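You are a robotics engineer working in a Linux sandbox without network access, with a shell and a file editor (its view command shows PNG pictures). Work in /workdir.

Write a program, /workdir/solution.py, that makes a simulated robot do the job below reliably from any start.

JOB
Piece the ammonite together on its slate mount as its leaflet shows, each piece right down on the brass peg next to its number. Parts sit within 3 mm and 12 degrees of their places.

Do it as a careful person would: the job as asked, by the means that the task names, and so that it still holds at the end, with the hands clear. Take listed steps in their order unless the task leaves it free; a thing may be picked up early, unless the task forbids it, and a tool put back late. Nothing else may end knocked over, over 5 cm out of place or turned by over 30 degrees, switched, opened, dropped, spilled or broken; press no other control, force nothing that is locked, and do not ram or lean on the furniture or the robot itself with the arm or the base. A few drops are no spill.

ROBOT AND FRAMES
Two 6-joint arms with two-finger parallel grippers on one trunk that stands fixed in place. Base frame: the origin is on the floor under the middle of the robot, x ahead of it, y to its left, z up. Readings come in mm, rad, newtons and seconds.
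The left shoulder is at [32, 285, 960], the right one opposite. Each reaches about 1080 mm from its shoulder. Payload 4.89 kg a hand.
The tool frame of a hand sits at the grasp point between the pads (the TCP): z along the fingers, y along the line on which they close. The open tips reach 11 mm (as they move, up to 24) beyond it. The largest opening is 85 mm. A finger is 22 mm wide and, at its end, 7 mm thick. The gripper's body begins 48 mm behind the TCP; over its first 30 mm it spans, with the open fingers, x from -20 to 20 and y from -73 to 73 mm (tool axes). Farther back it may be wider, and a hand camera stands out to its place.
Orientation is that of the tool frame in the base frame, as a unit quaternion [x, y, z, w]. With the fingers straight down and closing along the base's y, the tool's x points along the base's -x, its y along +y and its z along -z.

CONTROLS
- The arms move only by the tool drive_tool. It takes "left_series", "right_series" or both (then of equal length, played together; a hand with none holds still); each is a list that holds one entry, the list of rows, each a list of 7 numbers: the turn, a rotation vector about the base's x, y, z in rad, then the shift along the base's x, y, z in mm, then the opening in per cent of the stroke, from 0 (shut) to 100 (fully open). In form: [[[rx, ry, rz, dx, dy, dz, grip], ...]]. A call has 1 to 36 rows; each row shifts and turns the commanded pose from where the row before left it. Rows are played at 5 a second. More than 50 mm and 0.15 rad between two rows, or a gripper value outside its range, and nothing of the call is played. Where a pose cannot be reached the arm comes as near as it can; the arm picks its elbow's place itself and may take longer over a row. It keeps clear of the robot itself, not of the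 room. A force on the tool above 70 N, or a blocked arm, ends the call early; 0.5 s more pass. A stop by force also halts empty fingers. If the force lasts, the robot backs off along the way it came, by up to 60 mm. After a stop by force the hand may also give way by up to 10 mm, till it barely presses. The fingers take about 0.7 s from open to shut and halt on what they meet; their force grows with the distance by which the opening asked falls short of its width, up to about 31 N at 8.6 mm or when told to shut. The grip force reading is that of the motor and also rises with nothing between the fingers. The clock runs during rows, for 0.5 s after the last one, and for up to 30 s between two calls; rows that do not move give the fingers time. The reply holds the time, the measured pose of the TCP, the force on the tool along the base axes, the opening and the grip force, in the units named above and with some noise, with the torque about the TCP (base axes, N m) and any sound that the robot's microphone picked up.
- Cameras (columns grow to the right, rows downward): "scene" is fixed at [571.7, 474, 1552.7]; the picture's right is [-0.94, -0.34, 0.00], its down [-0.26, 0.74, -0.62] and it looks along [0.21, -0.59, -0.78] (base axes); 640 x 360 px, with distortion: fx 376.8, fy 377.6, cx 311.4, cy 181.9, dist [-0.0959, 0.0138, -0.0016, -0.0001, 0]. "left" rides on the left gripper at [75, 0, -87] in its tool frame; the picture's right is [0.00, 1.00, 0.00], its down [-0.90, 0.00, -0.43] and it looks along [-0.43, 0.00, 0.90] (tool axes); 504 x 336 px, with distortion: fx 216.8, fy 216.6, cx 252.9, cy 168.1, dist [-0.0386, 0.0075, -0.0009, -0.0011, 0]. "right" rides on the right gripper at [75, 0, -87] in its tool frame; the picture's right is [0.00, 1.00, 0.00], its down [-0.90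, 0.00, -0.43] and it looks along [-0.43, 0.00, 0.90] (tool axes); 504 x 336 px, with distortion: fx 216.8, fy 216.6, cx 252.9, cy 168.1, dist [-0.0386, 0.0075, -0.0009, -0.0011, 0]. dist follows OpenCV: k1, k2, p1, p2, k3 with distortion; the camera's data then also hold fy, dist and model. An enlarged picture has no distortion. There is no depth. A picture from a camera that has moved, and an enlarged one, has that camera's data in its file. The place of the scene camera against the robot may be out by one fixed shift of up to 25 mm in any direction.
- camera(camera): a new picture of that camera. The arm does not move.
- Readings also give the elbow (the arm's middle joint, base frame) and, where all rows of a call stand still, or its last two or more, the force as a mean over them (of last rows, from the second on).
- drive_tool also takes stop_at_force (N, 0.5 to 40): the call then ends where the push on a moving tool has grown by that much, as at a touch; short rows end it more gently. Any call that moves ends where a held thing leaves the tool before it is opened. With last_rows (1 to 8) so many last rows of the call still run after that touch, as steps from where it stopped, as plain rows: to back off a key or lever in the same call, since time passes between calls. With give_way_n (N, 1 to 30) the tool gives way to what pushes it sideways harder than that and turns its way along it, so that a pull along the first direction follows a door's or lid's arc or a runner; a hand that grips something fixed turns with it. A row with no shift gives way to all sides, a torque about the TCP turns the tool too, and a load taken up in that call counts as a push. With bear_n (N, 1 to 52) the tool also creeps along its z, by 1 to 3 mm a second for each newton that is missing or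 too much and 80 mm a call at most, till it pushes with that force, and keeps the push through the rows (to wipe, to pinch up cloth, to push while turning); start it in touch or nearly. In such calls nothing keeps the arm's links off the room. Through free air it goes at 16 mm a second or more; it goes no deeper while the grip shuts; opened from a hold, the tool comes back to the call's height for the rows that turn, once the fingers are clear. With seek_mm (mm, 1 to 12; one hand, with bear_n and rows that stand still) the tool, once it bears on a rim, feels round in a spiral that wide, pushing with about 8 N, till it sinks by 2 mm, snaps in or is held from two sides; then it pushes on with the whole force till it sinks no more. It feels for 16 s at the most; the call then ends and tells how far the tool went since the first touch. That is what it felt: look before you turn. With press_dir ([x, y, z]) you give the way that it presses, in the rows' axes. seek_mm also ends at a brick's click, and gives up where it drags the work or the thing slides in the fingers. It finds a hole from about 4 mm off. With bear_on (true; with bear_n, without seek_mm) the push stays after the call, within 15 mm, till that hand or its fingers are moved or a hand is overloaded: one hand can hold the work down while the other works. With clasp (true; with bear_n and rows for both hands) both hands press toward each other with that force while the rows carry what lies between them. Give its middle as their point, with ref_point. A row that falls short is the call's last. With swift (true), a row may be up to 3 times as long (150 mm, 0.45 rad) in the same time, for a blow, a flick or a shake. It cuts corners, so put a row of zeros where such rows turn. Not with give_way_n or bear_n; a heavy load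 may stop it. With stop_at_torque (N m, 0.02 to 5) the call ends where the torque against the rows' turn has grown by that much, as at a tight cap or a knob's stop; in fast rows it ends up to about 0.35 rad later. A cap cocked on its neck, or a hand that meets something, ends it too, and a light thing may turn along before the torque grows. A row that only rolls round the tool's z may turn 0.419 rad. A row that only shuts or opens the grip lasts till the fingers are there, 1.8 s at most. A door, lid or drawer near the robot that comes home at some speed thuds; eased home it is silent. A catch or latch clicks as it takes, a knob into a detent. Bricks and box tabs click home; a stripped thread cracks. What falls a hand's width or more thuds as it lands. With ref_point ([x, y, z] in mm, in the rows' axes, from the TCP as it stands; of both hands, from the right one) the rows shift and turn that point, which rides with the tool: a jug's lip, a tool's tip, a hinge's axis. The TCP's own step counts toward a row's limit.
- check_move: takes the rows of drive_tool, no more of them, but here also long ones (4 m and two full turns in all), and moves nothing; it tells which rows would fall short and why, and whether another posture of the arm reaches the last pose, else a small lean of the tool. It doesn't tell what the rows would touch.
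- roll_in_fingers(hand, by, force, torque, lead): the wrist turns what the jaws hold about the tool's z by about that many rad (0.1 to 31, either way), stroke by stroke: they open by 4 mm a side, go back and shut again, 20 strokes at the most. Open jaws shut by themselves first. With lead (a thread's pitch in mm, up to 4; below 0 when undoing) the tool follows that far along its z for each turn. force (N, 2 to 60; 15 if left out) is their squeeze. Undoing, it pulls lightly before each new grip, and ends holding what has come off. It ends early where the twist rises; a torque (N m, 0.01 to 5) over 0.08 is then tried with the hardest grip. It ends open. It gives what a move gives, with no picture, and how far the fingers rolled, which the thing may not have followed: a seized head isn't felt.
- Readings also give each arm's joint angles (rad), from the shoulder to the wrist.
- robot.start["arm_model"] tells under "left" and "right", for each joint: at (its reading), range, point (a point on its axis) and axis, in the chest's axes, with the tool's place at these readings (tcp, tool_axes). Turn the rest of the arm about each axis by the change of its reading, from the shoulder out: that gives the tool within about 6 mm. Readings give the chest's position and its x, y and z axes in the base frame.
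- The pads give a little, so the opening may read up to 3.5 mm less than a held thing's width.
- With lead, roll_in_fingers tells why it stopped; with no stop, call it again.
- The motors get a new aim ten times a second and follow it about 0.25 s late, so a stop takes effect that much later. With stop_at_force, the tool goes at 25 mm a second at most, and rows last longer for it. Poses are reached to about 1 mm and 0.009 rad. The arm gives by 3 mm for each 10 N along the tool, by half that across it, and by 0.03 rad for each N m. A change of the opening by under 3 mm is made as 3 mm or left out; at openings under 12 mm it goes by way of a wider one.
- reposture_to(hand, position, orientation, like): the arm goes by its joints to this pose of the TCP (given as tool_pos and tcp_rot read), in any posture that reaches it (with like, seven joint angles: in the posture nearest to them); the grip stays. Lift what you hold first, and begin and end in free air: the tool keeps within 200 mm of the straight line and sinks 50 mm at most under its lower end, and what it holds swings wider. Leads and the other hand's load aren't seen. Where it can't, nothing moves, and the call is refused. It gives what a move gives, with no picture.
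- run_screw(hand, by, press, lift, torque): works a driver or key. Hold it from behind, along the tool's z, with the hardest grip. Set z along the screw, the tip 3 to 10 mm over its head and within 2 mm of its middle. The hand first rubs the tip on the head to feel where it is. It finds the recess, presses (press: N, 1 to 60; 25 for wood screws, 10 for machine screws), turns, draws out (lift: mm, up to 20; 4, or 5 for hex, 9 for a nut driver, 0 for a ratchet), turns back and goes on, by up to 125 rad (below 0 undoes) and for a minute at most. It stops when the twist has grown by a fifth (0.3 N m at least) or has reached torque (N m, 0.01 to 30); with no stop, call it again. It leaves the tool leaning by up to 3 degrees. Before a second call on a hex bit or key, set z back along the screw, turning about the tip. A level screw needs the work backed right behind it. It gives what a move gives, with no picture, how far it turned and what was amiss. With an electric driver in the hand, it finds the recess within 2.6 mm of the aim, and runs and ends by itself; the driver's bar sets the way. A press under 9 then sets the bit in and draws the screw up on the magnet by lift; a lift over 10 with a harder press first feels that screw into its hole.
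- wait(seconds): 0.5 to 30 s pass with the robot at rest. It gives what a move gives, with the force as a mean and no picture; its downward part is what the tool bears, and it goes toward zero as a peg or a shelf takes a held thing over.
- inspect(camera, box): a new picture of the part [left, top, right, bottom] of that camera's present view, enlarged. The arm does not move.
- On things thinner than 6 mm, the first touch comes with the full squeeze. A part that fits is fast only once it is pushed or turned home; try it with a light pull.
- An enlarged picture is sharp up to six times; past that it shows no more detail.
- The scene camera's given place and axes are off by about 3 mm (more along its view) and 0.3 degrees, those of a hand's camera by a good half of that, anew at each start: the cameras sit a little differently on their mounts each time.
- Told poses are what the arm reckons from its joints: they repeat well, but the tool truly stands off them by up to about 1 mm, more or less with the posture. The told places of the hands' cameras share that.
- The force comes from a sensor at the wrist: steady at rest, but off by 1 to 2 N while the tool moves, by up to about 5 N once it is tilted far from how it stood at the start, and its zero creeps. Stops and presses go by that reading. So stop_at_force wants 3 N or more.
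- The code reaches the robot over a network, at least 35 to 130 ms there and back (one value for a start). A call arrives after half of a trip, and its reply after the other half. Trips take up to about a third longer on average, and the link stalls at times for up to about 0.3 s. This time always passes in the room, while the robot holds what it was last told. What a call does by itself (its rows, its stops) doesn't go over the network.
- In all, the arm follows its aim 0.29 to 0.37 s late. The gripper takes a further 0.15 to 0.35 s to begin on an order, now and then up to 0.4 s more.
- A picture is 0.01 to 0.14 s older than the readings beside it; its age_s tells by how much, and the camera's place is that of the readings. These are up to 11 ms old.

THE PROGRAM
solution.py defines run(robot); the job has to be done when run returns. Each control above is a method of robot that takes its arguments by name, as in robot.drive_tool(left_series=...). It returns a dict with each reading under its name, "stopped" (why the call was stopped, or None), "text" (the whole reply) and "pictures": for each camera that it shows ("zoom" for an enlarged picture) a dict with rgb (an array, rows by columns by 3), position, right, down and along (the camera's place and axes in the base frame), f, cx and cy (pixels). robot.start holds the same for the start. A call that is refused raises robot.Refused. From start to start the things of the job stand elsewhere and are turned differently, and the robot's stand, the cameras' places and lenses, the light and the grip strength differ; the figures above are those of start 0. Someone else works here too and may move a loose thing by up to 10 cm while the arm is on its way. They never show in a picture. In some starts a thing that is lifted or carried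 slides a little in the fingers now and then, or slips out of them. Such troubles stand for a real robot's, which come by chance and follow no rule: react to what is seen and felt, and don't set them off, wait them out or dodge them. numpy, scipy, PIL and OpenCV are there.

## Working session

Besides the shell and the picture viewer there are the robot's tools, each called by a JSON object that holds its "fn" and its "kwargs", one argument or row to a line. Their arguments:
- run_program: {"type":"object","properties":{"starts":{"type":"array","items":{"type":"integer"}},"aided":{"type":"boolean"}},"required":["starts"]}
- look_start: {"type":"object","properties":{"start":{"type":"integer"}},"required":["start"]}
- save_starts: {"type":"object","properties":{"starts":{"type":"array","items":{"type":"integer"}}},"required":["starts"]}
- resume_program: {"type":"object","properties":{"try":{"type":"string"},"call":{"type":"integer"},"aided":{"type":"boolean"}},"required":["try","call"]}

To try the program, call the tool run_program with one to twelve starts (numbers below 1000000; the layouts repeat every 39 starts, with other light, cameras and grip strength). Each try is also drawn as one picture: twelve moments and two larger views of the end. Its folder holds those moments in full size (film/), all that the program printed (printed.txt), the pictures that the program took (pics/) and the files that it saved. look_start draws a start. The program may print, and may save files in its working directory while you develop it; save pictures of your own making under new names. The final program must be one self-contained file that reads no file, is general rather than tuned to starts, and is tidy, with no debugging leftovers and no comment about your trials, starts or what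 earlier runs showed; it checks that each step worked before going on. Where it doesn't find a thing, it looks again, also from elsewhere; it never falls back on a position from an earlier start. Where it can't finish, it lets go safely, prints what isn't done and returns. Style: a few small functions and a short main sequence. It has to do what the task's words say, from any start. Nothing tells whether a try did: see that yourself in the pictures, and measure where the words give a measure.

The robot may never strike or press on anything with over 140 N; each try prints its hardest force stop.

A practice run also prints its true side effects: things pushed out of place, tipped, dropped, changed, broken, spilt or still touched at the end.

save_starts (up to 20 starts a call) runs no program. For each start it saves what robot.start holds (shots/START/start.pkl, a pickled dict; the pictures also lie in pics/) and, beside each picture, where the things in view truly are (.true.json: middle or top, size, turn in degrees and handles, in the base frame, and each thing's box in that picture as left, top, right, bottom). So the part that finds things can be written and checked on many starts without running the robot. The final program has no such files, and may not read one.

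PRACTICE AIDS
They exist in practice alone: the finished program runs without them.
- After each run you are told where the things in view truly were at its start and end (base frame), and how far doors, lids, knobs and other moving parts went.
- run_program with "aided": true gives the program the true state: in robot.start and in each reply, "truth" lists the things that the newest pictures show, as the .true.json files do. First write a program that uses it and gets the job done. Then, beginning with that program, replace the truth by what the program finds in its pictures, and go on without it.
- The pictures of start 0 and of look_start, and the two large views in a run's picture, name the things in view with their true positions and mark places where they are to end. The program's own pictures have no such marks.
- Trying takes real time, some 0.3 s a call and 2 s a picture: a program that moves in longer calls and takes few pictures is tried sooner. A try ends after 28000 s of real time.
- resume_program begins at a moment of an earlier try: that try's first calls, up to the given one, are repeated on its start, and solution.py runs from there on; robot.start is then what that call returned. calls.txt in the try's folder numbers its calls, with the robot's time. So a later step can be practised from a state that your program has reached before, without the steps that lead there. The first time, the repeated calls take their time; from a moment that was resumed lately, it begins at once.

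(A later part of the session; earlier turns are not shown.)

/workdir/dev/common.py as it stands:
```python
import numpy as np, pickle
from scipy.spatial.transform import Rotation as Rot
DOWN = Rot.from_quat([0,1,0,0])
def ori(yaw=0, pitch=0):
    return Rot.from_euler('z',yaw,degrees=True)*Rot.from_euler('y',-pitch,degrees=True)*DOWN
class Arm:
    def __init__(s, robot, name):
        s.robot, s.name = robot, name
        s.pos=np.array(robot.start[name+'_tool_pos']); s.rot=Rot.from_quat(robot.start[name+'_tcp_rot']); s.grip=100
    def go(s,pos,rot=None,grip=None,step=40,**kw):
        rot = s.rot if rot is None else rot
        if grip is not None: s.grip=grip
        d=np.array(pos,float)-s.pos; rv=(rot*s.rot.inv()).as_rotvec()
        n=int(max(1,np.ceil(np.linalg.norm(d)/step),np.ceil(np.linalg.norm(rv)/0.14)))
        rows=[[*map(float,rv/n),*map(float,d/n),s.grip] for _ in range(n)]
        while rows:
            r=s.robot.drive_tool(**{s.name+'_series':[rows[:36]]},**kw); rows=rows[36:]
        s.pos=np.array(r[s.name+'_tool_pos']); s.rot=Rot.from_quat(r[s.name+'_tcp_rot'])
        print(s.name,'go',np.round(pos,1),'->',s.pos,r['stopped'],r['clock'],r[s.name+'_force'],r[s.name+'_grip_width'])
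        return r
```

```bash
cd /workdir; ls -R runs/003_start0; cat runs/003_start0/printed.txt | cut -c1-600; cat runs/003_start0/calls.txt
```

```text
runs/003_start0:
calls.txt
film
film.png
pics
printed.txt
solution.py

runs/003_start0/film:
00_0s.png
01_0s.png
02_0s.png
03_5s.png
04_5s.png
05_5s.png
06_5s.png
07_5s.png
08_5s.png
09_7s.png
10_7s.png
11_7s.png

runs/003_start0/pics:
000_left.json
000_left.png
000_right.json
000_right.png
000_scene.json
000_scene.png
001_zoom.json
001_zoom.png
002_zoom.json
002_zoom.png
004_left.json
004_left.png
005_zoom.json
005_zoom.png
006_zoom.json
006_zoom.png
007_zoom.json
007_zoom.png
008_zoom.json
008_zoom.png
009_zoom.json
009_zoom.png
012_left.json
012_left.png
013_zoom.json
013_zoom.png
015_left.json
015_left.png
[{'name': 'slate mount', 'centre': [846.0, -48.0, 754.0], 'size': [250.0, 220.0, 29.0], 'yaw': -90.0, 'tilt': 0, 'foot_top_z': [740.0, 769.0]}, {'name': 'ammonite piece', 'centre': [691.0, -188.0, 750.0], 'size': [22.0, 33.0, 19.0], 'yaw': 148.0, 'tilt': 0, 'foot_top_z': [740.0, 759.0]}, {'name': 'ammonite piece', 'centre': [989.0, 190.0, 750.0], 'size': [23.0, 30.0, 20.0], 'yaw': -165.0, 'tilt': 0, 'foot_top_z': [740.0, 760.0]}, {'name': 'ammonite piece', 'centre': [686.0, -352.0, 751.0], 'size': [26.0, 39.0, 22.0], 'yaw': -95.0, 'tilt': 0, 'foot_top_z': [740.0, 762.0]}, {'name': 'ammonite pi
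1.54 times; it has an f, cx and cy of its own
{'position': array([ 571.7,  474. , 1552.7]), 'right': array([-0.9421, -0.3355,  0.    ]), 'down': array([-0.2624,  0.7368, -0.6231]), 'along': array([ 0.209 , -0.587 , -0.7821]), 'f': 581.2, 'cx': 562.5, 'cy': 214.5, 'age_s': 0.098} (358, 640, 3)
left go [ 880  -30 1000] -> [879.6 -29.7 998.6] None 3.1 [-0.4, 0.1, 1.8] 85.1
clock: 3.1
left_tool_pos: [879.6, -29.7, 998.6]
left_tcp_rot: [-0.001, 0.925, 0.002, 0.381]
left_force: [-0.4, 0.1, 1.8]
left_ft_torque: [0.07, 0.14, 0.01]
left_grip_width: 85.1
left_grasp_force: 0.0
left_joint angles: [0.436, 0.895, 0.0, 0.995, 2.621, 1.876, 0.319]
left_elbow: [357.8, 274.2, 1225.9]
right_tool_pos: [633.4, -400.9, 990.6]
right_tcp_rot: [0.001, 1.0, 0.0, 0.0]
right_force: [0.3, 0.2, 0.3]
right_ft_torque: [-0.03, 0.04, 0.0]
right_grip_width: 85.1
right_grasp_force: 0.0
right_joint angles: [-0.202, 0.22, 0.0, 1.723, 1.941, 1.571, -0.201]
right_elbow: [151.9, -431.8, 1375.1]
left joints allow a turn about the tool's z of: [3.316, -2.618]
chest position: [0.0, 0.0, 960.1]
chest axes: [[1.0, -0.0001, -0.0001], [0.0001, 1.0, 0.0001], [0.0001, -0.0001, 1.0]]
dict_keys(['stopped', 'text', 'clock', 'left_tool_pos', 'left_tcp_rot', 'left_force', 'left_ft_torque', 'left_grip_width', 'left_grasp_force', 'left_joint angles', 'left_elbow', 'right_tool_pos', 'right_tcp_rot', 'right_force', 'right_ft_torque', 'right_grip_width', 'right_grasp_force', 'right_joint angles', 'right_elbow', "left joints allow a turn about the tool's z of", 'chest position', 'chest axes', 'truth', 'pictures']) dict_keys([])
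{'position': array([ 763.7,  -31.2, 1006.7]), 'right': array([3.e-04, 1.e+00, 1.e-04]), 'down': array([ 3.353e-01, -3.000e-04,  9.421e-01]), 'along': array([ 9.421e-01, -3.000e-04, -3.353e-01]), 'f': 347.9, 'cx': 255.9, 'cy': 279.2, 'age_s': 0.095} (332, 504, 3)
{'position': array([ 763.7,  -31.2, 1006.7]), 'right': array([ 5.e-04,  1.e+00, -2.e-04]), 'down': array([0.3349, 0.    , 0.9422]), 'along': array([ 9.422e-01, -6.000e-04, -3.349e-01]), 'f': 698.8, 'cx': 459.0, 'cy': 422.2, 'age_s': 0.098} (332, 504, 3)
{'position': array([ 763.8,  -31.2, 1006.6]), 'right': array([ 6.e-04,  1.e+00, -3.e-04]), 'down': array([3.349e-01, 1.000e-04, 9.422e-01]), 'along': array([ 9.422e-01, -8.000e-04, -3.349e-01]), 'f': 695.3, 'cx': 30.5, 'cy': 421.8, 'age_s': 0.068} (332, 504, 3)
{'position': array([ 763.8,  -31.1, 1006.6]), 'right': array([ 7.e-04,  1.e+00, -4.e-04]), 'down': array([3.348e-01, 1.000e-04, 9.423e-01]), 'along': array([ 9.423e-01, -8.000e-04, -3.348e-01]), 'f': 708.4, 'cx': 460.6, 'cy': 159.0, 'age_s': 0.072} (332, 504, 3)
{'position': array([ 763.8,  -31. , 1006.7]), 'right': array([ 7.e-04,  1.e+00, -5.e-04]), 'down': array([3.347e-01, 2.000e-04, 9.423e-01]), 'along': array([ 9.423e-01, -9.000e-04, -3.347e-01]), 'f': 706.0, 'cx': 29.0, 'cy': 159.0, 'age_s': 0.085} (332, 504, 3)
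left go [876 -48 900] -> [876.9 -37.5 948.9] None 5.3 [0.2, 0.2, 0.0] 85.1
[{'name': 'slate mount', 'centre': [846.0, -48.0, 754.0], 'size': [250.0, 220.0, 29.0], 'yaw': -90.0, 'tilt': 0, 'foot_top_z': [740.0, 769.0]}, {'name': 'ammonite piece', 'centre': [691.0, -188.0, 750.0], 'size': [22.0, 33.0, 19.0], 'yaw': 148.0, 'tilt': 0, 'foot_top_z': [740.0, 759.0]}, {'name': 'ammonite piece', 'centre': [989.0, 190.0, 750.0], 'size': [23.0, 30.0, 20.0], 'yaw': -165.0, 'tilt': 0, 'foot_top_z': [740.0, 760.0]}, {'name': 'ammonite piece', 'centre': [686.0, -352.0, 751.0], 'size': [26.0, 39.0, 22.0], 'yaw': -95.0, 'tilt': 0, 'foot_top_z': [740.0, 762.0]}, {'name': 'ammonite pi
left go [846 -48 870] -> [844.5 -48.  870.2] None 6.9 [0.0, 0.1, 0.7] 85.1
1 0.1 s inspect
2 0.1 s inspect
3 3.1 s drive_tool
4 3.2 s camera
5 3.3 s inspect
6 3.3 s inspect
7 3.4 s inspect
8 3.5 s inspect
9 3.5 s inspect
10 5.3 s drive_tool
11 5.4 s camera
12 5.4 s inspect
13 6.9 s drive_tool
14 6.9 s camera
```

View /workdir/runs/003_start0/film.png

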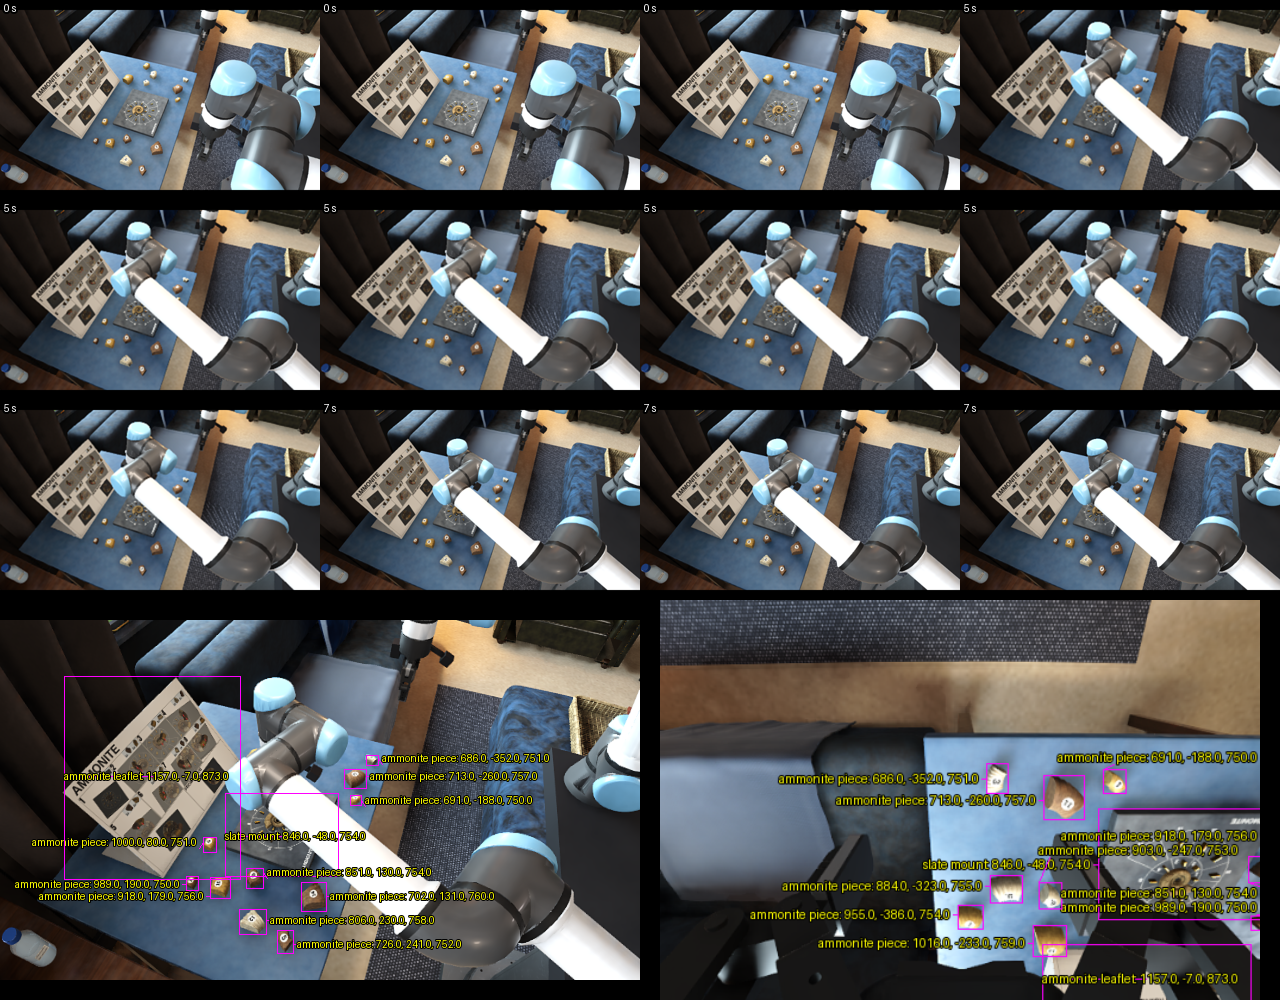

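```bash
cd /workdir; cat > dev/mont.py <<'EOF'
import sys,cv2,numpy as np
def mont(ims,cols,scale=1):
    h=max(i.shape[0] for i in ims); w=max(i.shape[1] for i in ims)
    rows=(len(ims)+cols-1)//cols
    o=np.zeros((rows*h,cols*w,3),np.uint8)
    for k,i in enumerate(ims):
        o[k//cols*h:k//cols*h+i.shape[0],k%cols*w:k%cols*w+i.shape[1]]=i
    if scale!=1: o=cv2.resize(o,None,fx=scale,fy=scale,interpolation=cv2.INTER_CUBIC if scale>1 else cv2.INTER_AREA)
    return o
if __name__=='__main__':
    out,cols,scale=sys.argv[1],int(sys.argv[2]),float(sys.argv[3])
    ims=[]
    for f in sys.argv[4:]:
        i=cv2.imread(f); cv2.putText(i,f.split('/')[-1][:-4],(2,12),0,0.4,(0,255,0)); ims.append(i)
    cv2.imwrite(out,mont(ims,cols,scale))
EOF
P=runs/003_start0/pics; python3 dev/mont.py /tmp/a.png 2 1.8 $P/004_left.png $P/005_zoom.png $P/006_zoom.png $P/007_zoom.png $P/008_zoom.png $P/009_zoom.png;  python3 dev/mont.py /tmp/b.png 2 1.5 $P/002_zoom.png $P/012_left.png $P/013_zoom.png $P/015_left.png
```

```text
(no output)
```

View /tmp/a.png

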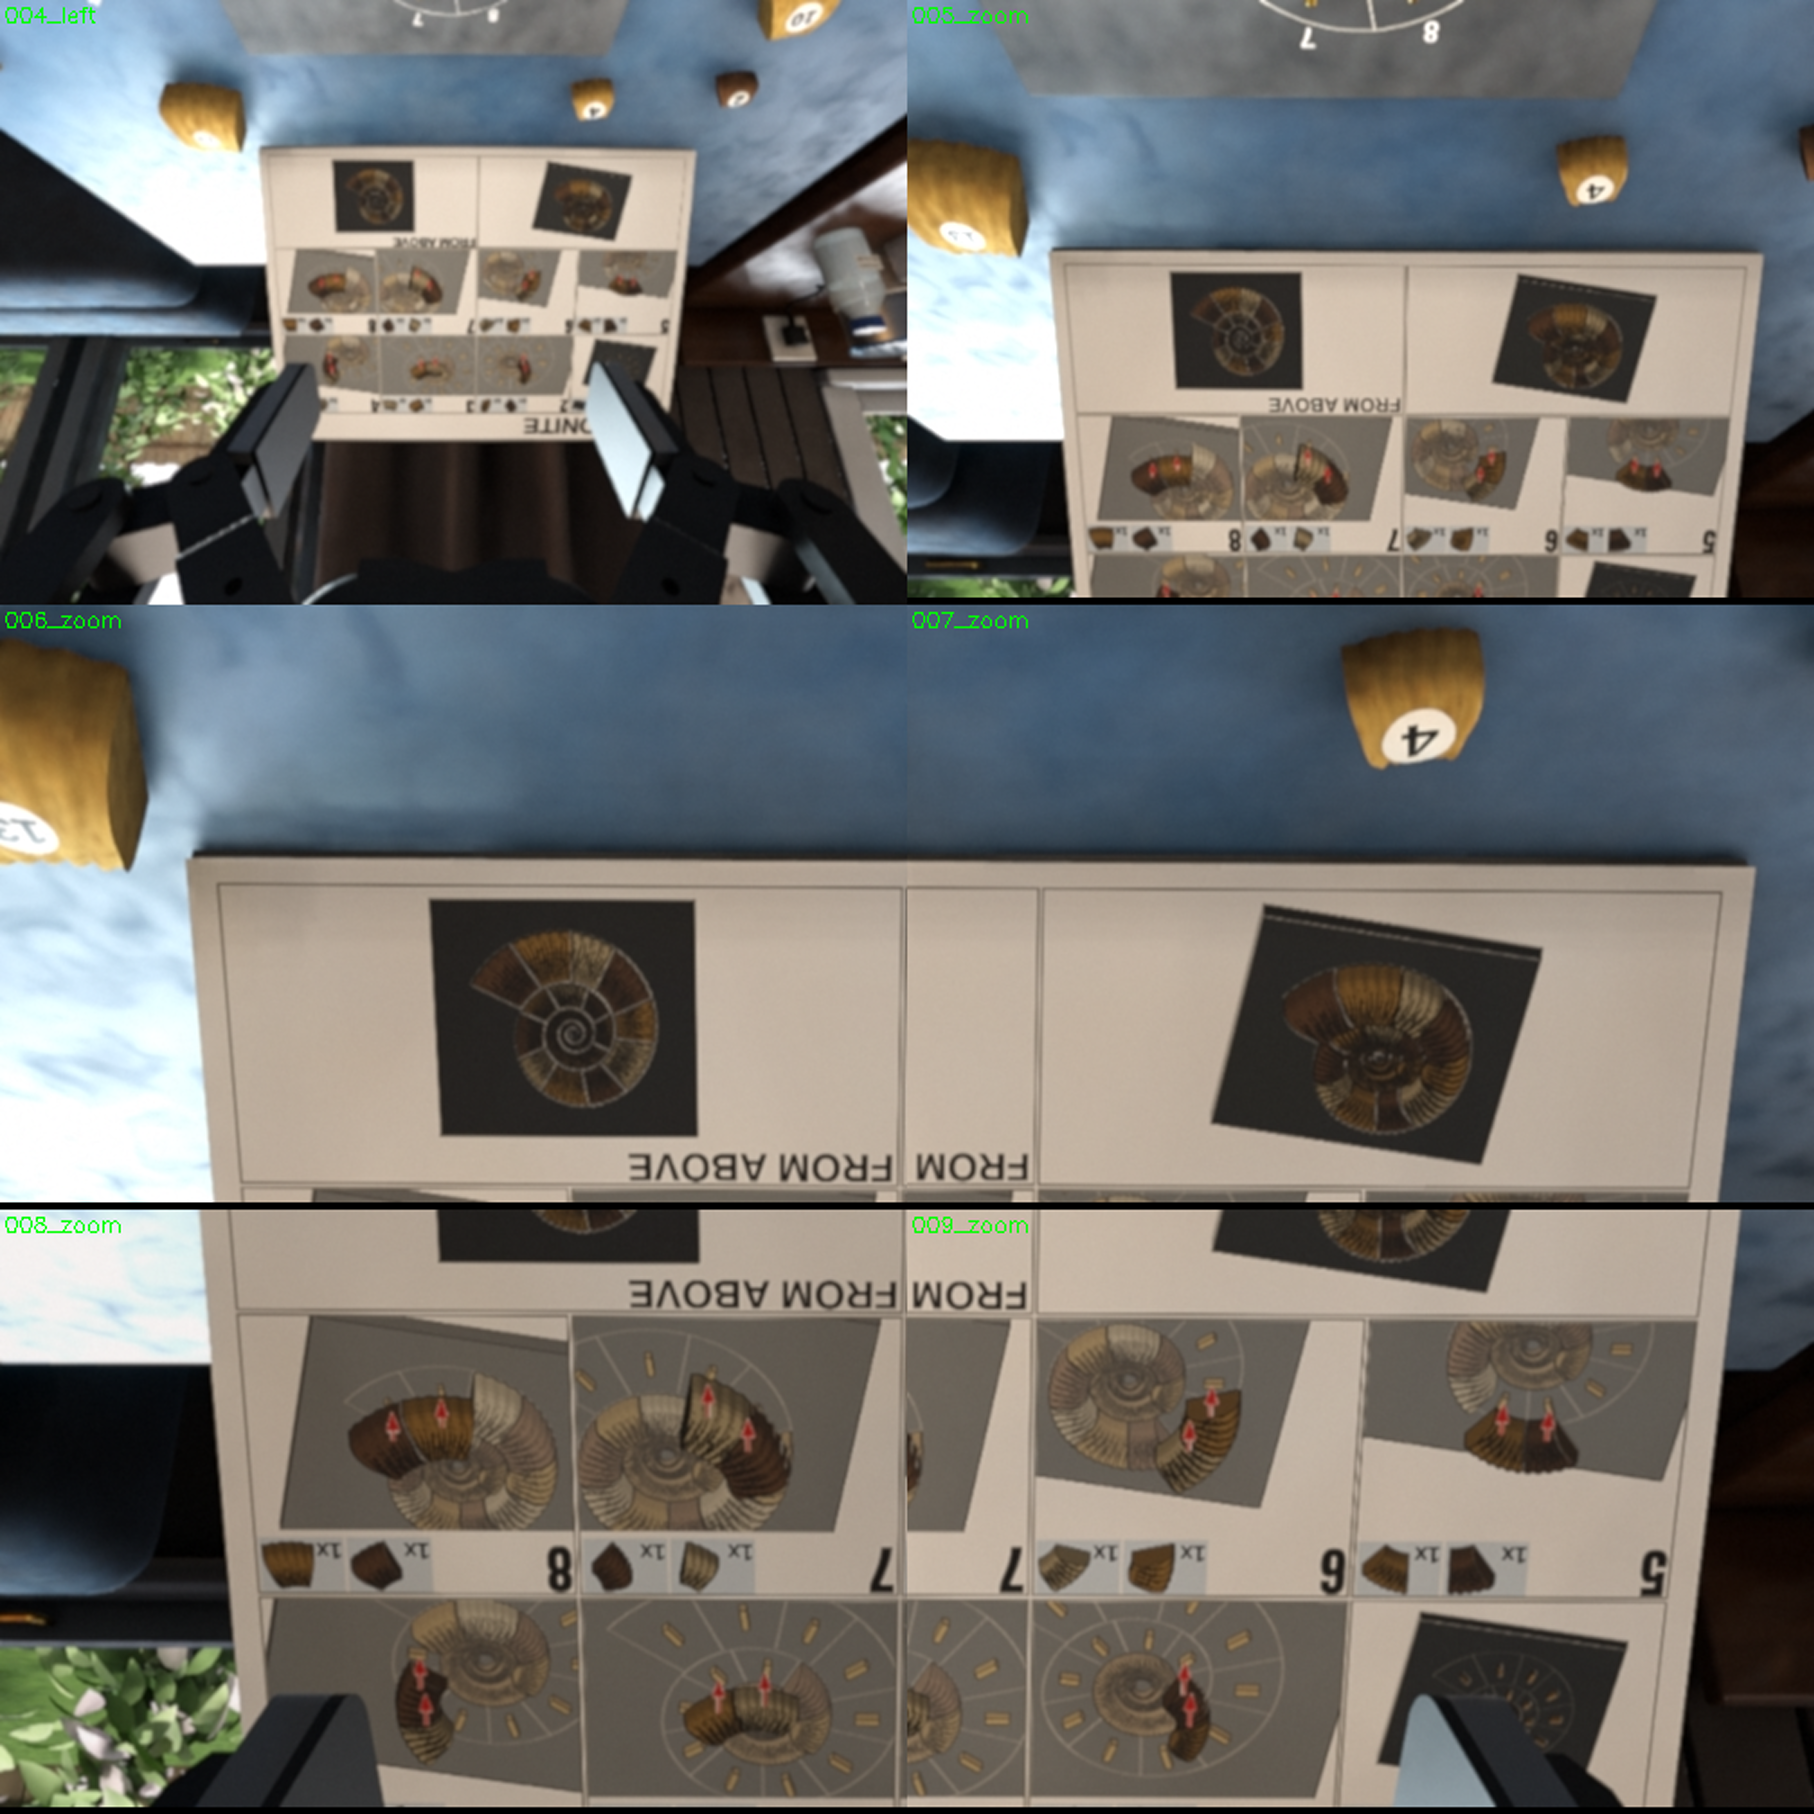

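View /tmp/b.png

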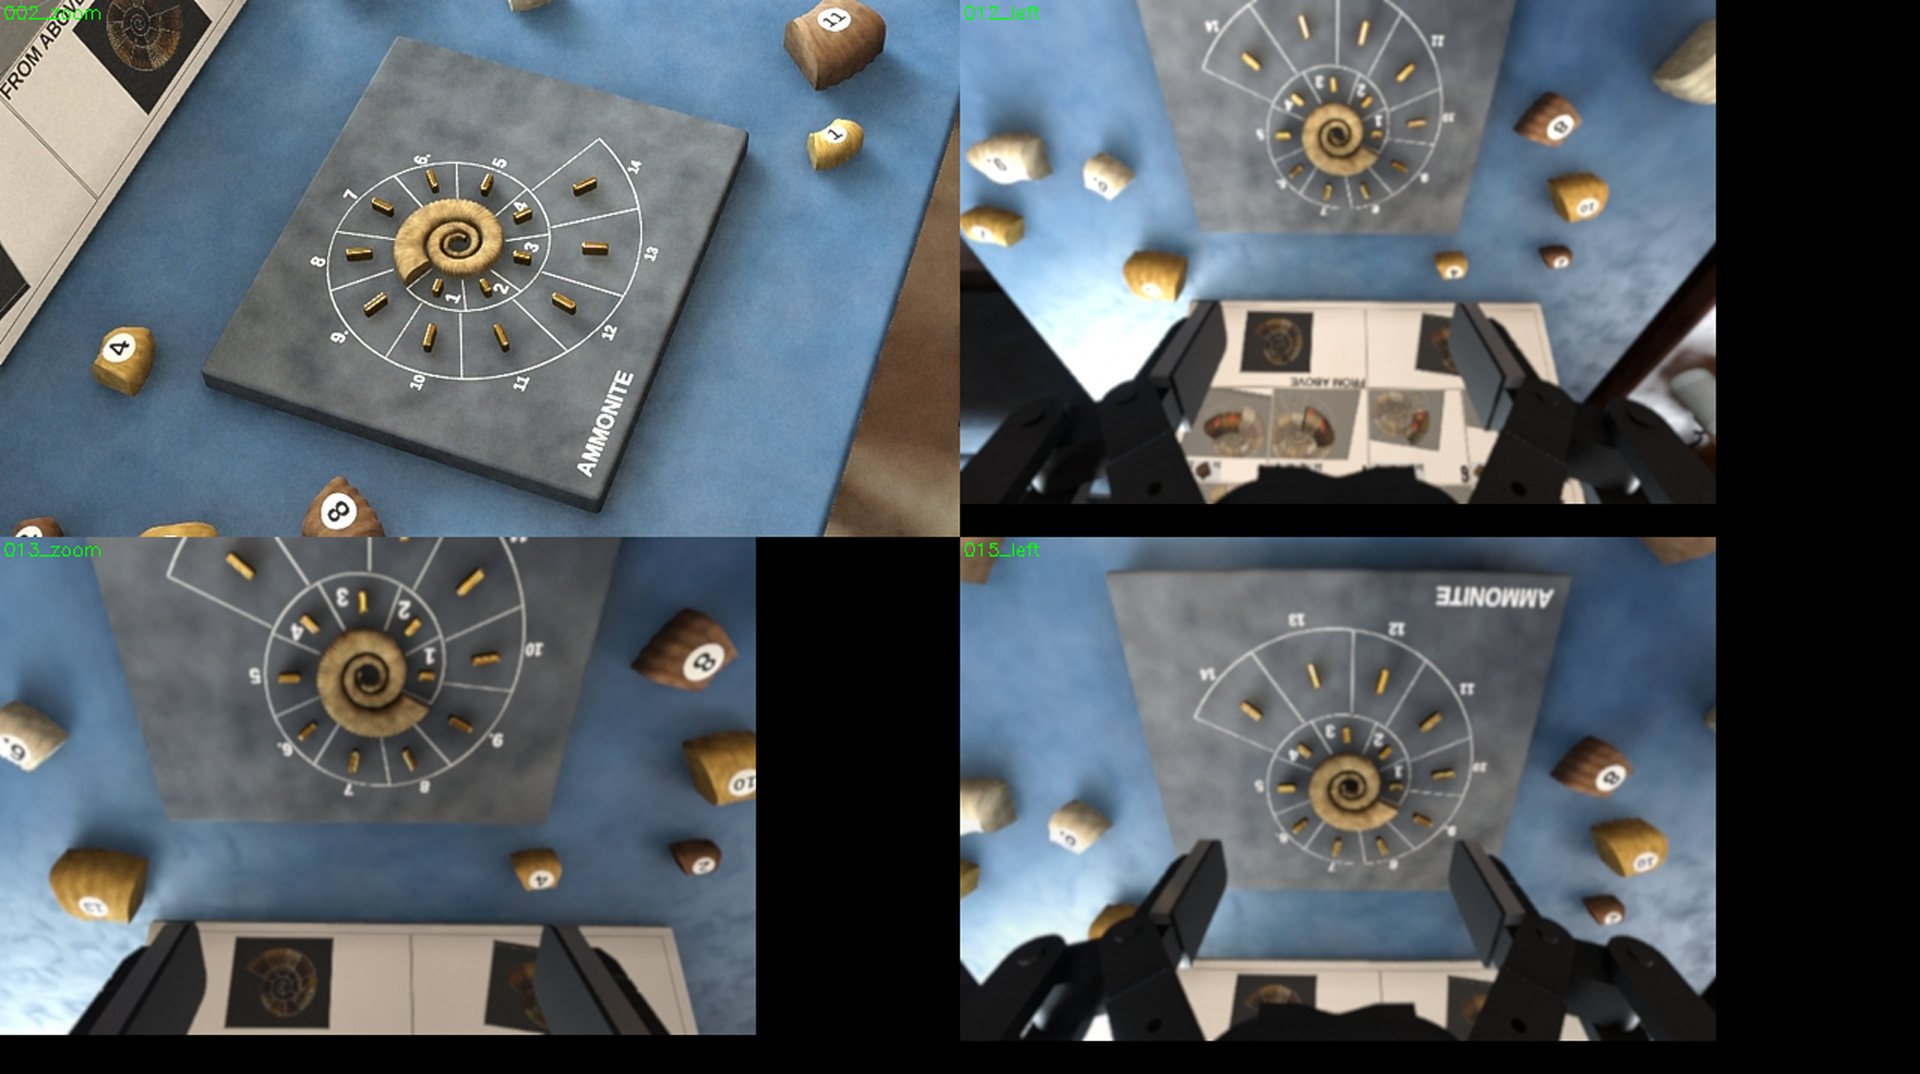

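```bash
cd /workdir; python3 -c "
import json,pickle,numpy as np
for i in range(29):
    d=pickle.load(open(f'shots/{i}/start.pkl','rb'))
    t=json.load(open(f'shots/{i}/pics/000_scene.true.json'))['things']
    m=[x for x in t if x['name']=='slate mount'][0]
    p=np.array([x['centre'][:2] for x in t if x['name']=='ammonite piece'])
    B=[np.array(d['arm_model'][a]['point'][0][:2]) for a in('left','right')]
    dm=[np.linalg.norm(m['centre'][:2]-b) for b in B]
    dp=np.min([np.linalg.norm(p-b,axis=1) for b in B],axis=0)
    rel=p-m['centre'][:2]
    print(i,B,np.round(dm),np.sort(dp).round()[-4:], {c:(q['f'],q['rgb'].shape) for c,q in d['pictures'].items()}, d['pictures']['scene']['position'])
"
python3 -c "
import json,pickle,numpy as np,cv2
im=np.full((1000,800,3),255,np.uint8)
for i in range(29):
    t=json.load(open(f'/workdir/shots/{i}/pics/000_scene.true.json'))['things']
    m=[x for x in t if x['name']=='slate mount'][0]
    for k,x in enumerate([x for x in t if x['name']=='ammonite piece']):
        r=np.array(x['centre'][:2])-m['centre'][:2]
        cv2.putText(im,str(k+1),(int(400+r[0]),int(500-r[1])),0,0.4,(0,0,200) if k%2 else (200,0,0))
cv2.rectangle(im,(290,375),(510,625),(0,0,0))
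cv2.imwrite('/tmp/a.png',im)
"

```

```text
0 [array([ 60., 420.]), array([  60., -420.])] [915. 870.] [ 896.  957.  974. 1000.] {'scene': (376.8, (360, 640, 3)), 'right': (216.8, (336, 504, 3)), 'left': (216.8, (336, 504, 3))} [ 571.7  474.  1552.7]
1 [array([ 60., 420.]), array([  60., -420.])] [816. 915.] [ 879.  891.  948. 1006.] {'scene': (457.8, (360, 640, 3)), 'right': (216.8, (336, 504, 3)), 'left': (216.8, (336, 504, 3))} [ 162.5  941.8 1539.3]
2 [array([ 60., 420.]), array([  60., -420.])] [864. 908.] [824. 878. 896. 905.] {'scene': (398.3, (360, 640, 3)), 'right': (216.8, (336, 504, 3)), 'left': (216.8, (336, 504, 3))} [ 585.2 -643.9 1391.5]
3 [array([ 60., 420.]), array([  60., -420.])] [884. 948.] [ 884.  938.  999. 1000.] {'scene': (419.7, (360, 640, 3)), 'right': (216.8, (336, 504, 3)), 'left': (216.8, (336, 504, 3))} [ 563.9  774.4 1380.1]
4 [array([ 60., 420.]), array([  60., -420.])] [825. 875.] [ 825.  852.  951. 1013.] {'scene': (412.3, (360, 640, 3)), 'right': (216.8, (336, 504, 3)), 'left': (216.8, (336, 504, 3))} [ 554.2 -405.3 1610.3]
5 [array([ 60., 420.]), array([  60., -420.])] [901. 963.] [894. 895. 960. 977.] {'scene': (400.4, (360, 640, 3)), 'right': (216.8, (336, 504, 3)), 'left': (216.8, (336, 504, 3))} [ 280.  -382.7 1504.1]
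6 [array([ 60., 420.]), array([  60., -420.])] [798. 906.] [851. 903. 922. 952.] {'scene': (420.5, (360, 640, 3)), 'right': (216.8, (336, 504, 3)), 'left': (216.8, (336, 504, 3))} [ 599.1 -474.9 1565. ]
7 [array([ 60., 420.]), array([  60., -420.])] [882. 862.] [ 868.  912.  963. 1001.] {'scene': (348.7, (360, 640, 3)), 'right': (216.8, (336, 504, 3)), 'left': (216.8, (336, 504, 3))} [ 712.1  451.9 1601.6]
8 [array([ 60., 420.]), array([  60., -420.])] [841. 861.] [816. 893. 919. 971.] {'scene': (457.8, (360, 640, 3)), 'right': (216.8, (336, 504, 3)), 'left': (216.8, (336, 504, 3))} [ 494.5 1044.3 1636.9]
9 [array([ 60., 420.]), array([  60., -420.])] [934. 901.] [870. 961. 983. 999.] {'scene': (373.6, (360, 640, 3)), 'right': (216.8, (336, 504, 3)), 'left': (216.8, (336, 504, 3))} [ 533.2  648.5 1351.9]
10 [array([ 60., 420.]), array([  60., -420.])] [896. 913.] [ 874.  975. 1028. 1052.] {'scene': (457.8, (360, 640, 3)), 'right': (216.8, (336, 504, 3)), 'left': (216.8, (336, 504, 3))} [ 423.6  792.8 1603.9]
11 [array([ 60., 420.]), array([  60., -420.])] [816. 871.] [ 801.  835.  847. 1037.] {'scene': (419.5, (360, 640, 3)), 'right': (216.8, (336, 504, 3)), 'left': (216.8, (336, 504, 3))} [ 448.5 -606.8 1486.9]
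12 [array([ 60., 420.]), array([  60., -420.])] [879. 787.] [848. 852. 884. 946.] {'scene': (402.5, (360, 640, 3)), 'right': (216.8, (336, 504, 3)), 'left': (216.8, (336, 504, 3))} [ 554.4  407.3 1616.3]
13 [array([ 60., 420.]), array([  60., -420.])] [912. 867.] [822. 822. 858. 902.] {'scene': (379.7, (360, 640, 3)), 'right': (216.8, (336, 504, 3)), 'left': (216.8, (336, 504, 3))} [ 604.3  654.6 1450.9]
14 [array([ 60., 420.]), array([  60., -420.])] [842. 852.] [848. 865. 869. 965.] {'scene': (457.8, (360, 640, 3)), 'right': (216.8, (336, 504, 3)), 'left': (216.8, (336, 504, 3))} [ 247.9  802.1 1649.8]
15 [array([ 60., 420.]), array([  60., -420.])] [848. 851.] [851. 920. 928. 956.] {'scene': (457.8, (360, 640, 3)), 'right': (216.8, (336, 504, 3)), 'left': (216.8, (336, 504, 3))} [ 503.3  787.9 1857.2]
16 [array([ 60., 420.]), array([  60., -420.])] [934. 903.] [ 889.  912.  946. 1035.] {'scene': (430.8, (360, 640, 3)), 'right': (216.8, (336, 504, 3)), 'left': (216.8, (336, 504, 3))} [ 524.1 -539.1 1633. ]
17 [array([ 60., 420.]), array([  60., -420.])] [908. 932.] [897. 910. 940. 948.] {'scene': (327.3, (360, 640, 3)), 'right': (216.8, (336, 504, 3)), 'left': (216.8, (336, 504, 3))} [ 214.5  663.4 1604.8]
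18 [array([ 60., 420.]), array([  60., -420.])] [867. 827.] [891. 893. 942. 973.] {'scene': (457.8, (360, 640, 3)), 'right': (216.8, (336, 504, 3)), 'left': (216.8, (336, 504, 3))} [ 527.8 -741.4 1922. ]
19 [array([ 60., 420.]), array([  60., -420.])] [802. 851.] [834. 870. 880. 907.] {'scene': (457.8, (360, 640, 3)), 'right': (216.8, (336, 504, 3)), 'left': (216.8, (336, 504, 3))} [ 138.2  795.5 2223.4]
20 [array([ 60., 420.]), array([  60., -420.])] [856. 853.] [854. 864. 889. 917.] {'scene': (396.2, (360, 640, 3)), 'right': (216.8, (336, 504, 3)), 'left': (216.8, (336, 504, 3))} [ 443.3 -554.7 1551.8]
21 [array([ 60., 420.]), array([  60., -420.])] [888. 891.] [847. 848. 907. 936.] {'scene': (369.6, (360, 640, 3)), 'right': (216.8, (336, 504, 3)), 'left': (216.8, (336, 504, 3))} [ 542.1  539.2 1614.5]
22 [array([ 60., 420.]), array([  60., -420.])] [826. 840.] [871. 884. 935. 951.] {'scene': (457.8, (360, 640, 3)), 'right': (216.8, (336, 504, 3)), 'left': (216.8, (336, 504, 3))} [ 117.2 1231.8 1838.2]
23 [array([ 60., 420.]), array([  60., -420.])] [853. 916.] [ 907.  958.  984. 1032.] {'scene': (395.9, (360, 640, 3)), 'right': (216.8, (336, 504, 3)), 'left': (216.8, (336, 504, 3))} [ 585.9 -396.9 1578.2]
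24 [array([ 60., 420.]), array([  60., -420.])] [838. 860.] [839. 901. 955. 966.] {'scene': (443.9, (360, 640, 3)), 'right': (216.8, (336, 504, 3)), 'left': (216.8, (336, 504, 3))} [ 229.5  602.5 1661.5]
25 [array([ 60., 420.]), array([  60., -420.])] [811. 816.] [835. 845. 871. 930.] {'scene': (345.6, (360, 640, 3)), 'right': (216.8, (336, 504, 3)), 'left': (216.8, (336, 504, 3))} [ 622.8  577.9 1596.1]
26 [array([ 60., 420.]), array([  60., -420.])] [867. 827.] [795. 851. 860. 880.] {'scene': (457.8, (360, 640, 3)), 'right': (216.8, (336, 504, 3)), 'left': (216.8, (336, 504, 3))} [ 436.9  908.8 2201. ]
27 [array([ 60., 420.]), array([  60., -420.])] [842. 852.] [853. 888. 951. 958.] {'scene': (360.3, (360, 640, 3)), 'right': (216.8, (336, 504, 3)), 'left': (216.8, (336, 504, 3))} [ 632.5  659.2 1471.8]
28 [array([ 60., 420.]), array([  60., -420.])] [864. 822.] [836. 867. 891. 980.] {'scene': (457.8, (360, 640, 3)), 'right': (216.8, (336, 504, 3)), 'left': (216.8, (336, 504, 3))} [ 731.7 -698.7 1595.7]
```

View /tmp/a.png

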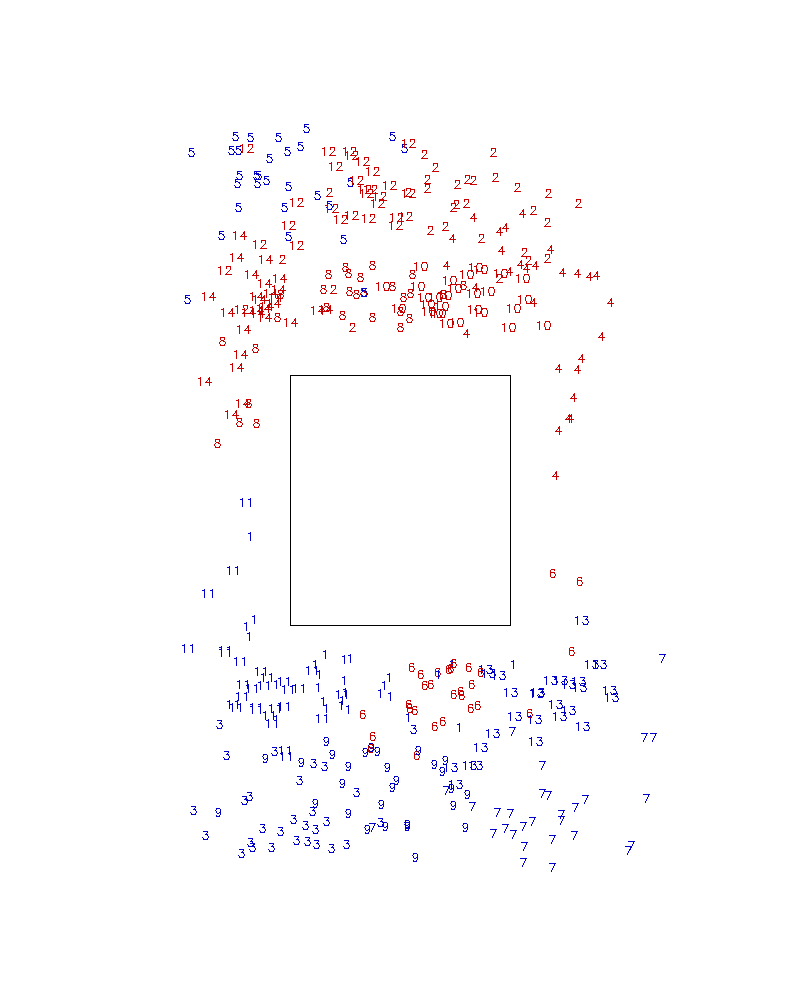

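```bash
cd /workdir; cat >> dev/common.py <<'EOF'
CAM=np.array([75.,0,-87]); ALONG=np.array([-0.4294,0,0.9031])
def lookat(target,yaw,tilt,dist):
    """tool pose with the camera looking at target, tilt deg from vertical toward azimuth yaw"""
    R=ori(yaw,tilt-25.43)
    cam=np.array(target)-R.apply(ALONG)*dist
    return cam-R.apply(CAM),R
def proj(p,X):
    d=np.array(X,float)-p['position']; z=d@p['along']; x=d@p['right']/z; y=d@p['down']/z
    if 'dist' in p:
        k1,k2,p1,p2,k3=p['dist']; r=x*x+y*y; s=1+k1*r+k2*r*r
        x,y=x*s+2*p1*x*y+p2*(r+2*x*x), y*s+p1*(r+2*y*y)+2*p2*x*y
    return np.stack([p['f']*x+p['cx'],p.get('fy',p['f'])*y+p['cy']],-1)
def zoom(robot,cam,X,half,p=None):
    p=p or robot.camera(camera=cam)['pictures'][cam]
    u=proj(p,X); z=(np.array(X)-p['position'])@p['along']; h=half*p['f']/z
    H,W=p['rgb'].shape[:2]
    box=[int(max(0,u[0]-h*1.5)),int(max(0,u[1]-h)),int(min(W,u[0]+h*1.5)),int(min(H,u[1]+h))]
    return robot.inspect(camera=cam,box=box)
EOF
cat dev/common.py > solution.py; cat >> solution.py <<'EOF'
def run(robot):
    T=[t for t in robot.start['truth'] if t['name']=='ammonite piece']
    T.sort(key=lambda t:t['size'][0])
    L=Arm(robot,'left'); R=Arm(robot,'right')
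    for A,k in ((L,14),(L,5),(R,1),(R,11)):
        t=T[k-1]
        for yaw,tilt in ((0,0),(0,50),(-60,50),(60,50),(-120,45),(120,45),(170,40)):
            p,r=lookat(t['centre'],yaw,tilt,190)
            A.go(p,r)
            zoom(robot,A.name,t['centre'],max(t['size'])*0.7)
        A.go(A.pos+[0,0,60],ori(90,0))
        A.go(A.pos,ori(0,0))
EOF
```

```text
(no output)
```

{"fn": "run_program", "kwargs": {
  "starts": [0],
  "aided": true
}}

```text
start 0: the program ran to its end; ended at 103 s after 92 calls; force stops 0; side effects: none; picture: runs/004_start0/film.png
truly, at the start (base frame, mm): slate mount middle [846.0, -48.0, 754.0], turned -90.0 degrees; ammonite piece middle [691.0, -188.0, 750.0], turned 148.0 degrees; ammonite piece middle [989.0, 190.0, 750.0], turned -165.0 degrees; ammonite piece middle [686.0, -352.0, 751.0], turned -95.0 degrees; ammonite piece middle [1000.0, 80.0, 751.0], turned -165.0 degrees; ammonite piece middle [726.0, 241.0, 752.0], turned 52.0 degrees; ammonite piece middle [903.0, -247.0, 753.0], turned 143.0 degrees; ammonite piece middle [955.0, -386.0, 754.0], turned 171.0 degrees; ammonite piece middle [851.0, 130.0, 754.0], turned -116.0 degrees; ammonite piece middle [884.0, -323.0, 755.0], turned -170.0 degrees; ammonite piece middle [918.0, 179.0, 756.0], turned -162.0 degrees; ammonite piece middle [713.0, -260.0, 757.0], turned 154.0 degrees; ammonite piece middle [806.0, 230.0, 758.0], turned -14.0 degrees; ammonite piece middle [1016.0, -233.0, 759.0], turned 177.0 degrees; ammonite piece middle [702.0, 131.0, 760.0], turned -136.0 degrees
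truly, at the end (base frame, mm): slate mount middle [846.0, -48.0, 754.0], turned -90.0 degrees; ammonite piece middle [691.0, -188.0, 750.0], turned 148.0 degrees; ammonite piece middle [989.0, 190.0, 750.0], turned -165.0 degrees; ammonite piece middle [686.0, -352.0, 751.0], turned -95.0 degrees; ammonite piece middle [1000.0, 80.0, 751.0], turned -165.0 degrees; ammonite piece middle [726.0, 241.0, 752.0], turned 52.0 degrees; ammonite piece middle [903.0, -247.0, 753.0], turned 143.0 degrees; ammonite piece middle [955.0, -386.0, 754.0], turned 171.0 degrees; ammonite piece middle [851.0, 130.0, 754.0], turned -116.0 degrees; ammonite piece middle [884.0, -323.0, 755.0], turned -170.0 degrees; ammonite piece middle [918.0, 179.0, 756.0], turned -162.0 degrees; ammonite piece middle [713.0, -260.0, 757.0], turned 154.0 degrees; ammonite piece middle [806.0, 230.0, 758.0], turned -14.0 degrees; ammonite piece middle [1016.0, -233.0, 759.0], turned 177.0 degrees; ammonite piece middle [698.0, 41.0, 760.0], turned -132.0 degrees
99.1] None 21.6 [-0.8, -0.6, -0.5] 85.1
left go [728.7 125.3 899.1] -> [728.6 125.2 899.3] None 24.8 [0.7, -0.7, 0.0] 85.1
left go [756.4 241.  831.2] -> [756.8 241.1 831. ] None 26.3 [0.5, -0.6, 0.1] 85.1
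left go [684.8 241.  826.2] -> [684.3 241.2 826.7] None 28.5 [0.3, 0.3, -0.1] 85.1
left go [705.4 276.6 826.2] -> [705.4 276.5 826. ] None 31.0 [-0.1, 0.4, 0.7] 85.1
left go [705.4 205.4 826.2] -> [705.4 205.9 825.3] None 34.8 [-0.6, -0.4, 0.5] 85.1
left go [743.3 270.9 829.5] -> [742.2 270.2 830.3] None 40.3 [-0.2, 1.0, 0.4] 85.1
left go [743.3 211.1 829.5] -> [743.  238.3 829.5] None 42.7 [0.2, 1.0, -0.4] 85.1
left go [753.2 236.2 832.2] -> [743.  237.7 829.4] None 43.8 [0.2, 0.2, 0.1] 85.1
left go [743.  237.7 889.4] -> [743.5 236.4 830.4] None 44.8 [0.1, 0.7, 0.3] 85.1
left go [743.5 236.4 830.4] -> [743.3 236.7 830.6] None 50.1 [-0.1, 0.4, 0.5] 85.1
right go [ 721.4 -188.   829.2] -> [ 722.3 -188.5  829.5] None 53.3 [0.7, 0.1, -0.2] 85.1
right go [ 649.8 -188.   824.2] -> [ 648.6 -186.6  823.2] None 56.5 [0.4, -0.4, 0.3] 85.1
right go [ 670.4 -152.4  824.2] -> [ 670.3 -152.4  824. ] None 59.0 [0.1, 0.0, -0.3] 85.1
right go [ 670.4 -223.6  824.2] -> [ 670.7 -223.3  823.7] None 62.8 [-0.6, 0.2, 0.1] 85.1
right go [ 708.3 -158.1  827.5] -> [ 695.2 -177.2  827.4] None 67.1 [0.4, -0.5, 0.1] 85.1
right go [ 708.3 -217.9  827.5] -> [ 708.3 -217.3  827.2] None 69.5 [-0.3, 0.5, 0.1] 85.1
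right go [ 718.2 -192.8  830.2] -> [ 718.  -192.7  830.1] None 71.8 [1.1, -0.6, 0.1] 85.1
right go [ 718.  -192.7  890.1] -> [ 718.  -192.7  890.6] None 74.8 [-0.3, 0.0, -0.6] 85.1
right go [ 718.  -192.7  890.6] -> [ 717.9 -192.6  890.6] None 77.9 [0.1, -0.4, -0.3] 85.1
right go [ 743.4 -260.   836.2] -> [ 743.6 -261.   836.2] None 79.5 [1.0, 0.1, 0.0] 85.1
right go [ 671.8 -260.   831.2] -> [ 671.3 -260.6  831.4] None 81.7 [0.5, -1.1, -0.2] 85.1
right go [ 692.4 -224.4  831.2] -> [ 692.1 -223.8  831. ] None 84.2 [-0.1, -0.5, -0.4] 85.1
right go [ 692.4 -295.6  831.2] -> [ 692.1 -295.8  831.1] None 88.0 [-0.6, 0.1, -0.1] 85.1
right go [ 730.3 -230.1  834.5] -> [ 717.5 -250.   832.6] None 92.0 [-0.2, -0.6, -0.3] 85.1
right go [ 730.3 -289.9  834.5] -> [ 730.5 -290.3  834.9] None 94.5 [0.0, -0.2, -0.4] 85.1
right go [ 740.2 -264.8  837.2] -> [ 740.3 -265.3  836. ] None 96.7 [-0.1, -0.2, 0.0] 85.1
right go [ 740.3 -265.3  896. ] -> [ 740.6 -264.5  897. ] None 99.8 [0.3, 0.0, -1.0] 85.1
right go [ 740.6 -264.5  897. ] -> [ 740.4 -264.4  897.3] None 102.9 [0.3, -0.1, -0.3] 85.1
```

```bash
cd /workdir; P=runs/004_start0/pics; Z=($(ls $P/*zoom.png)); python3 dev/mont.py /tmp/a.png 4 1 ${Z[@]:0:14};  python3 dev/mont.py /tmp/b.png 4 1 ${Z[@]:14:14}; head -12 runs/004_start0/printed.txt
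```

```text
left go [732.4 131.  839.2] -> [732.  131.1 838.9] None 2.3 [0.6, -0.1, -0.1] 85.1
left go [660.8 131.  834.2] -> [661.1 131.3 833.4] None 4.6 [-0.3, 0.9, 0.4] 85.1
left go [681.4 166.6 834.2] -> [681.3 166.5 834.9] None 7.0 [-0.3, 0.7, 0.8] 85.1
left go [681.4  95.4 834.2] -> [680.8  95.5 834.6] None 10.9 [-0.5, -0.7, 0.9] 85.1
left go [719.3 160.9 837.5] -> [703.5 133.5 836. ] None 14.5 [0.0, -0.6, 0.2] 85.1
left go [719.3 101.1 837.5] -> [719.  101.3 838.1] None 16.4 [-0.2, -0.9, -0.4] 85.1
left go [729.2 126.2 840.2] -> [728.8 125.8 838.9] None 18.6 [0.0, -0.7, -0.1] 85.1
left go [728.8 125.8 898.9] -> [728.7 125.3 899.1] None 21.6 [-0.8, -0.6, -0.5] 85.1
left go [728.7 125.3 899.1] -> [728.6 125.2 899.3] None 24.8 [0.7, -0.7, 0.0] 85.1
left go [756.4 241.  831.2] -> [756.8 241.1 831. ] None 26.3 [0.5, -0.6, 0.1] 85.1
left go [684.8 241.  826.2] -> [684.3 241.2 826.7] None 28.5 [0.3, 0.3, -0.1] 85.1
left go [705.4 276.6 826.2] -> [705.4 276.5 826. ] None 31.0 [-0.1, 0.4, 0.7] 85.1
```

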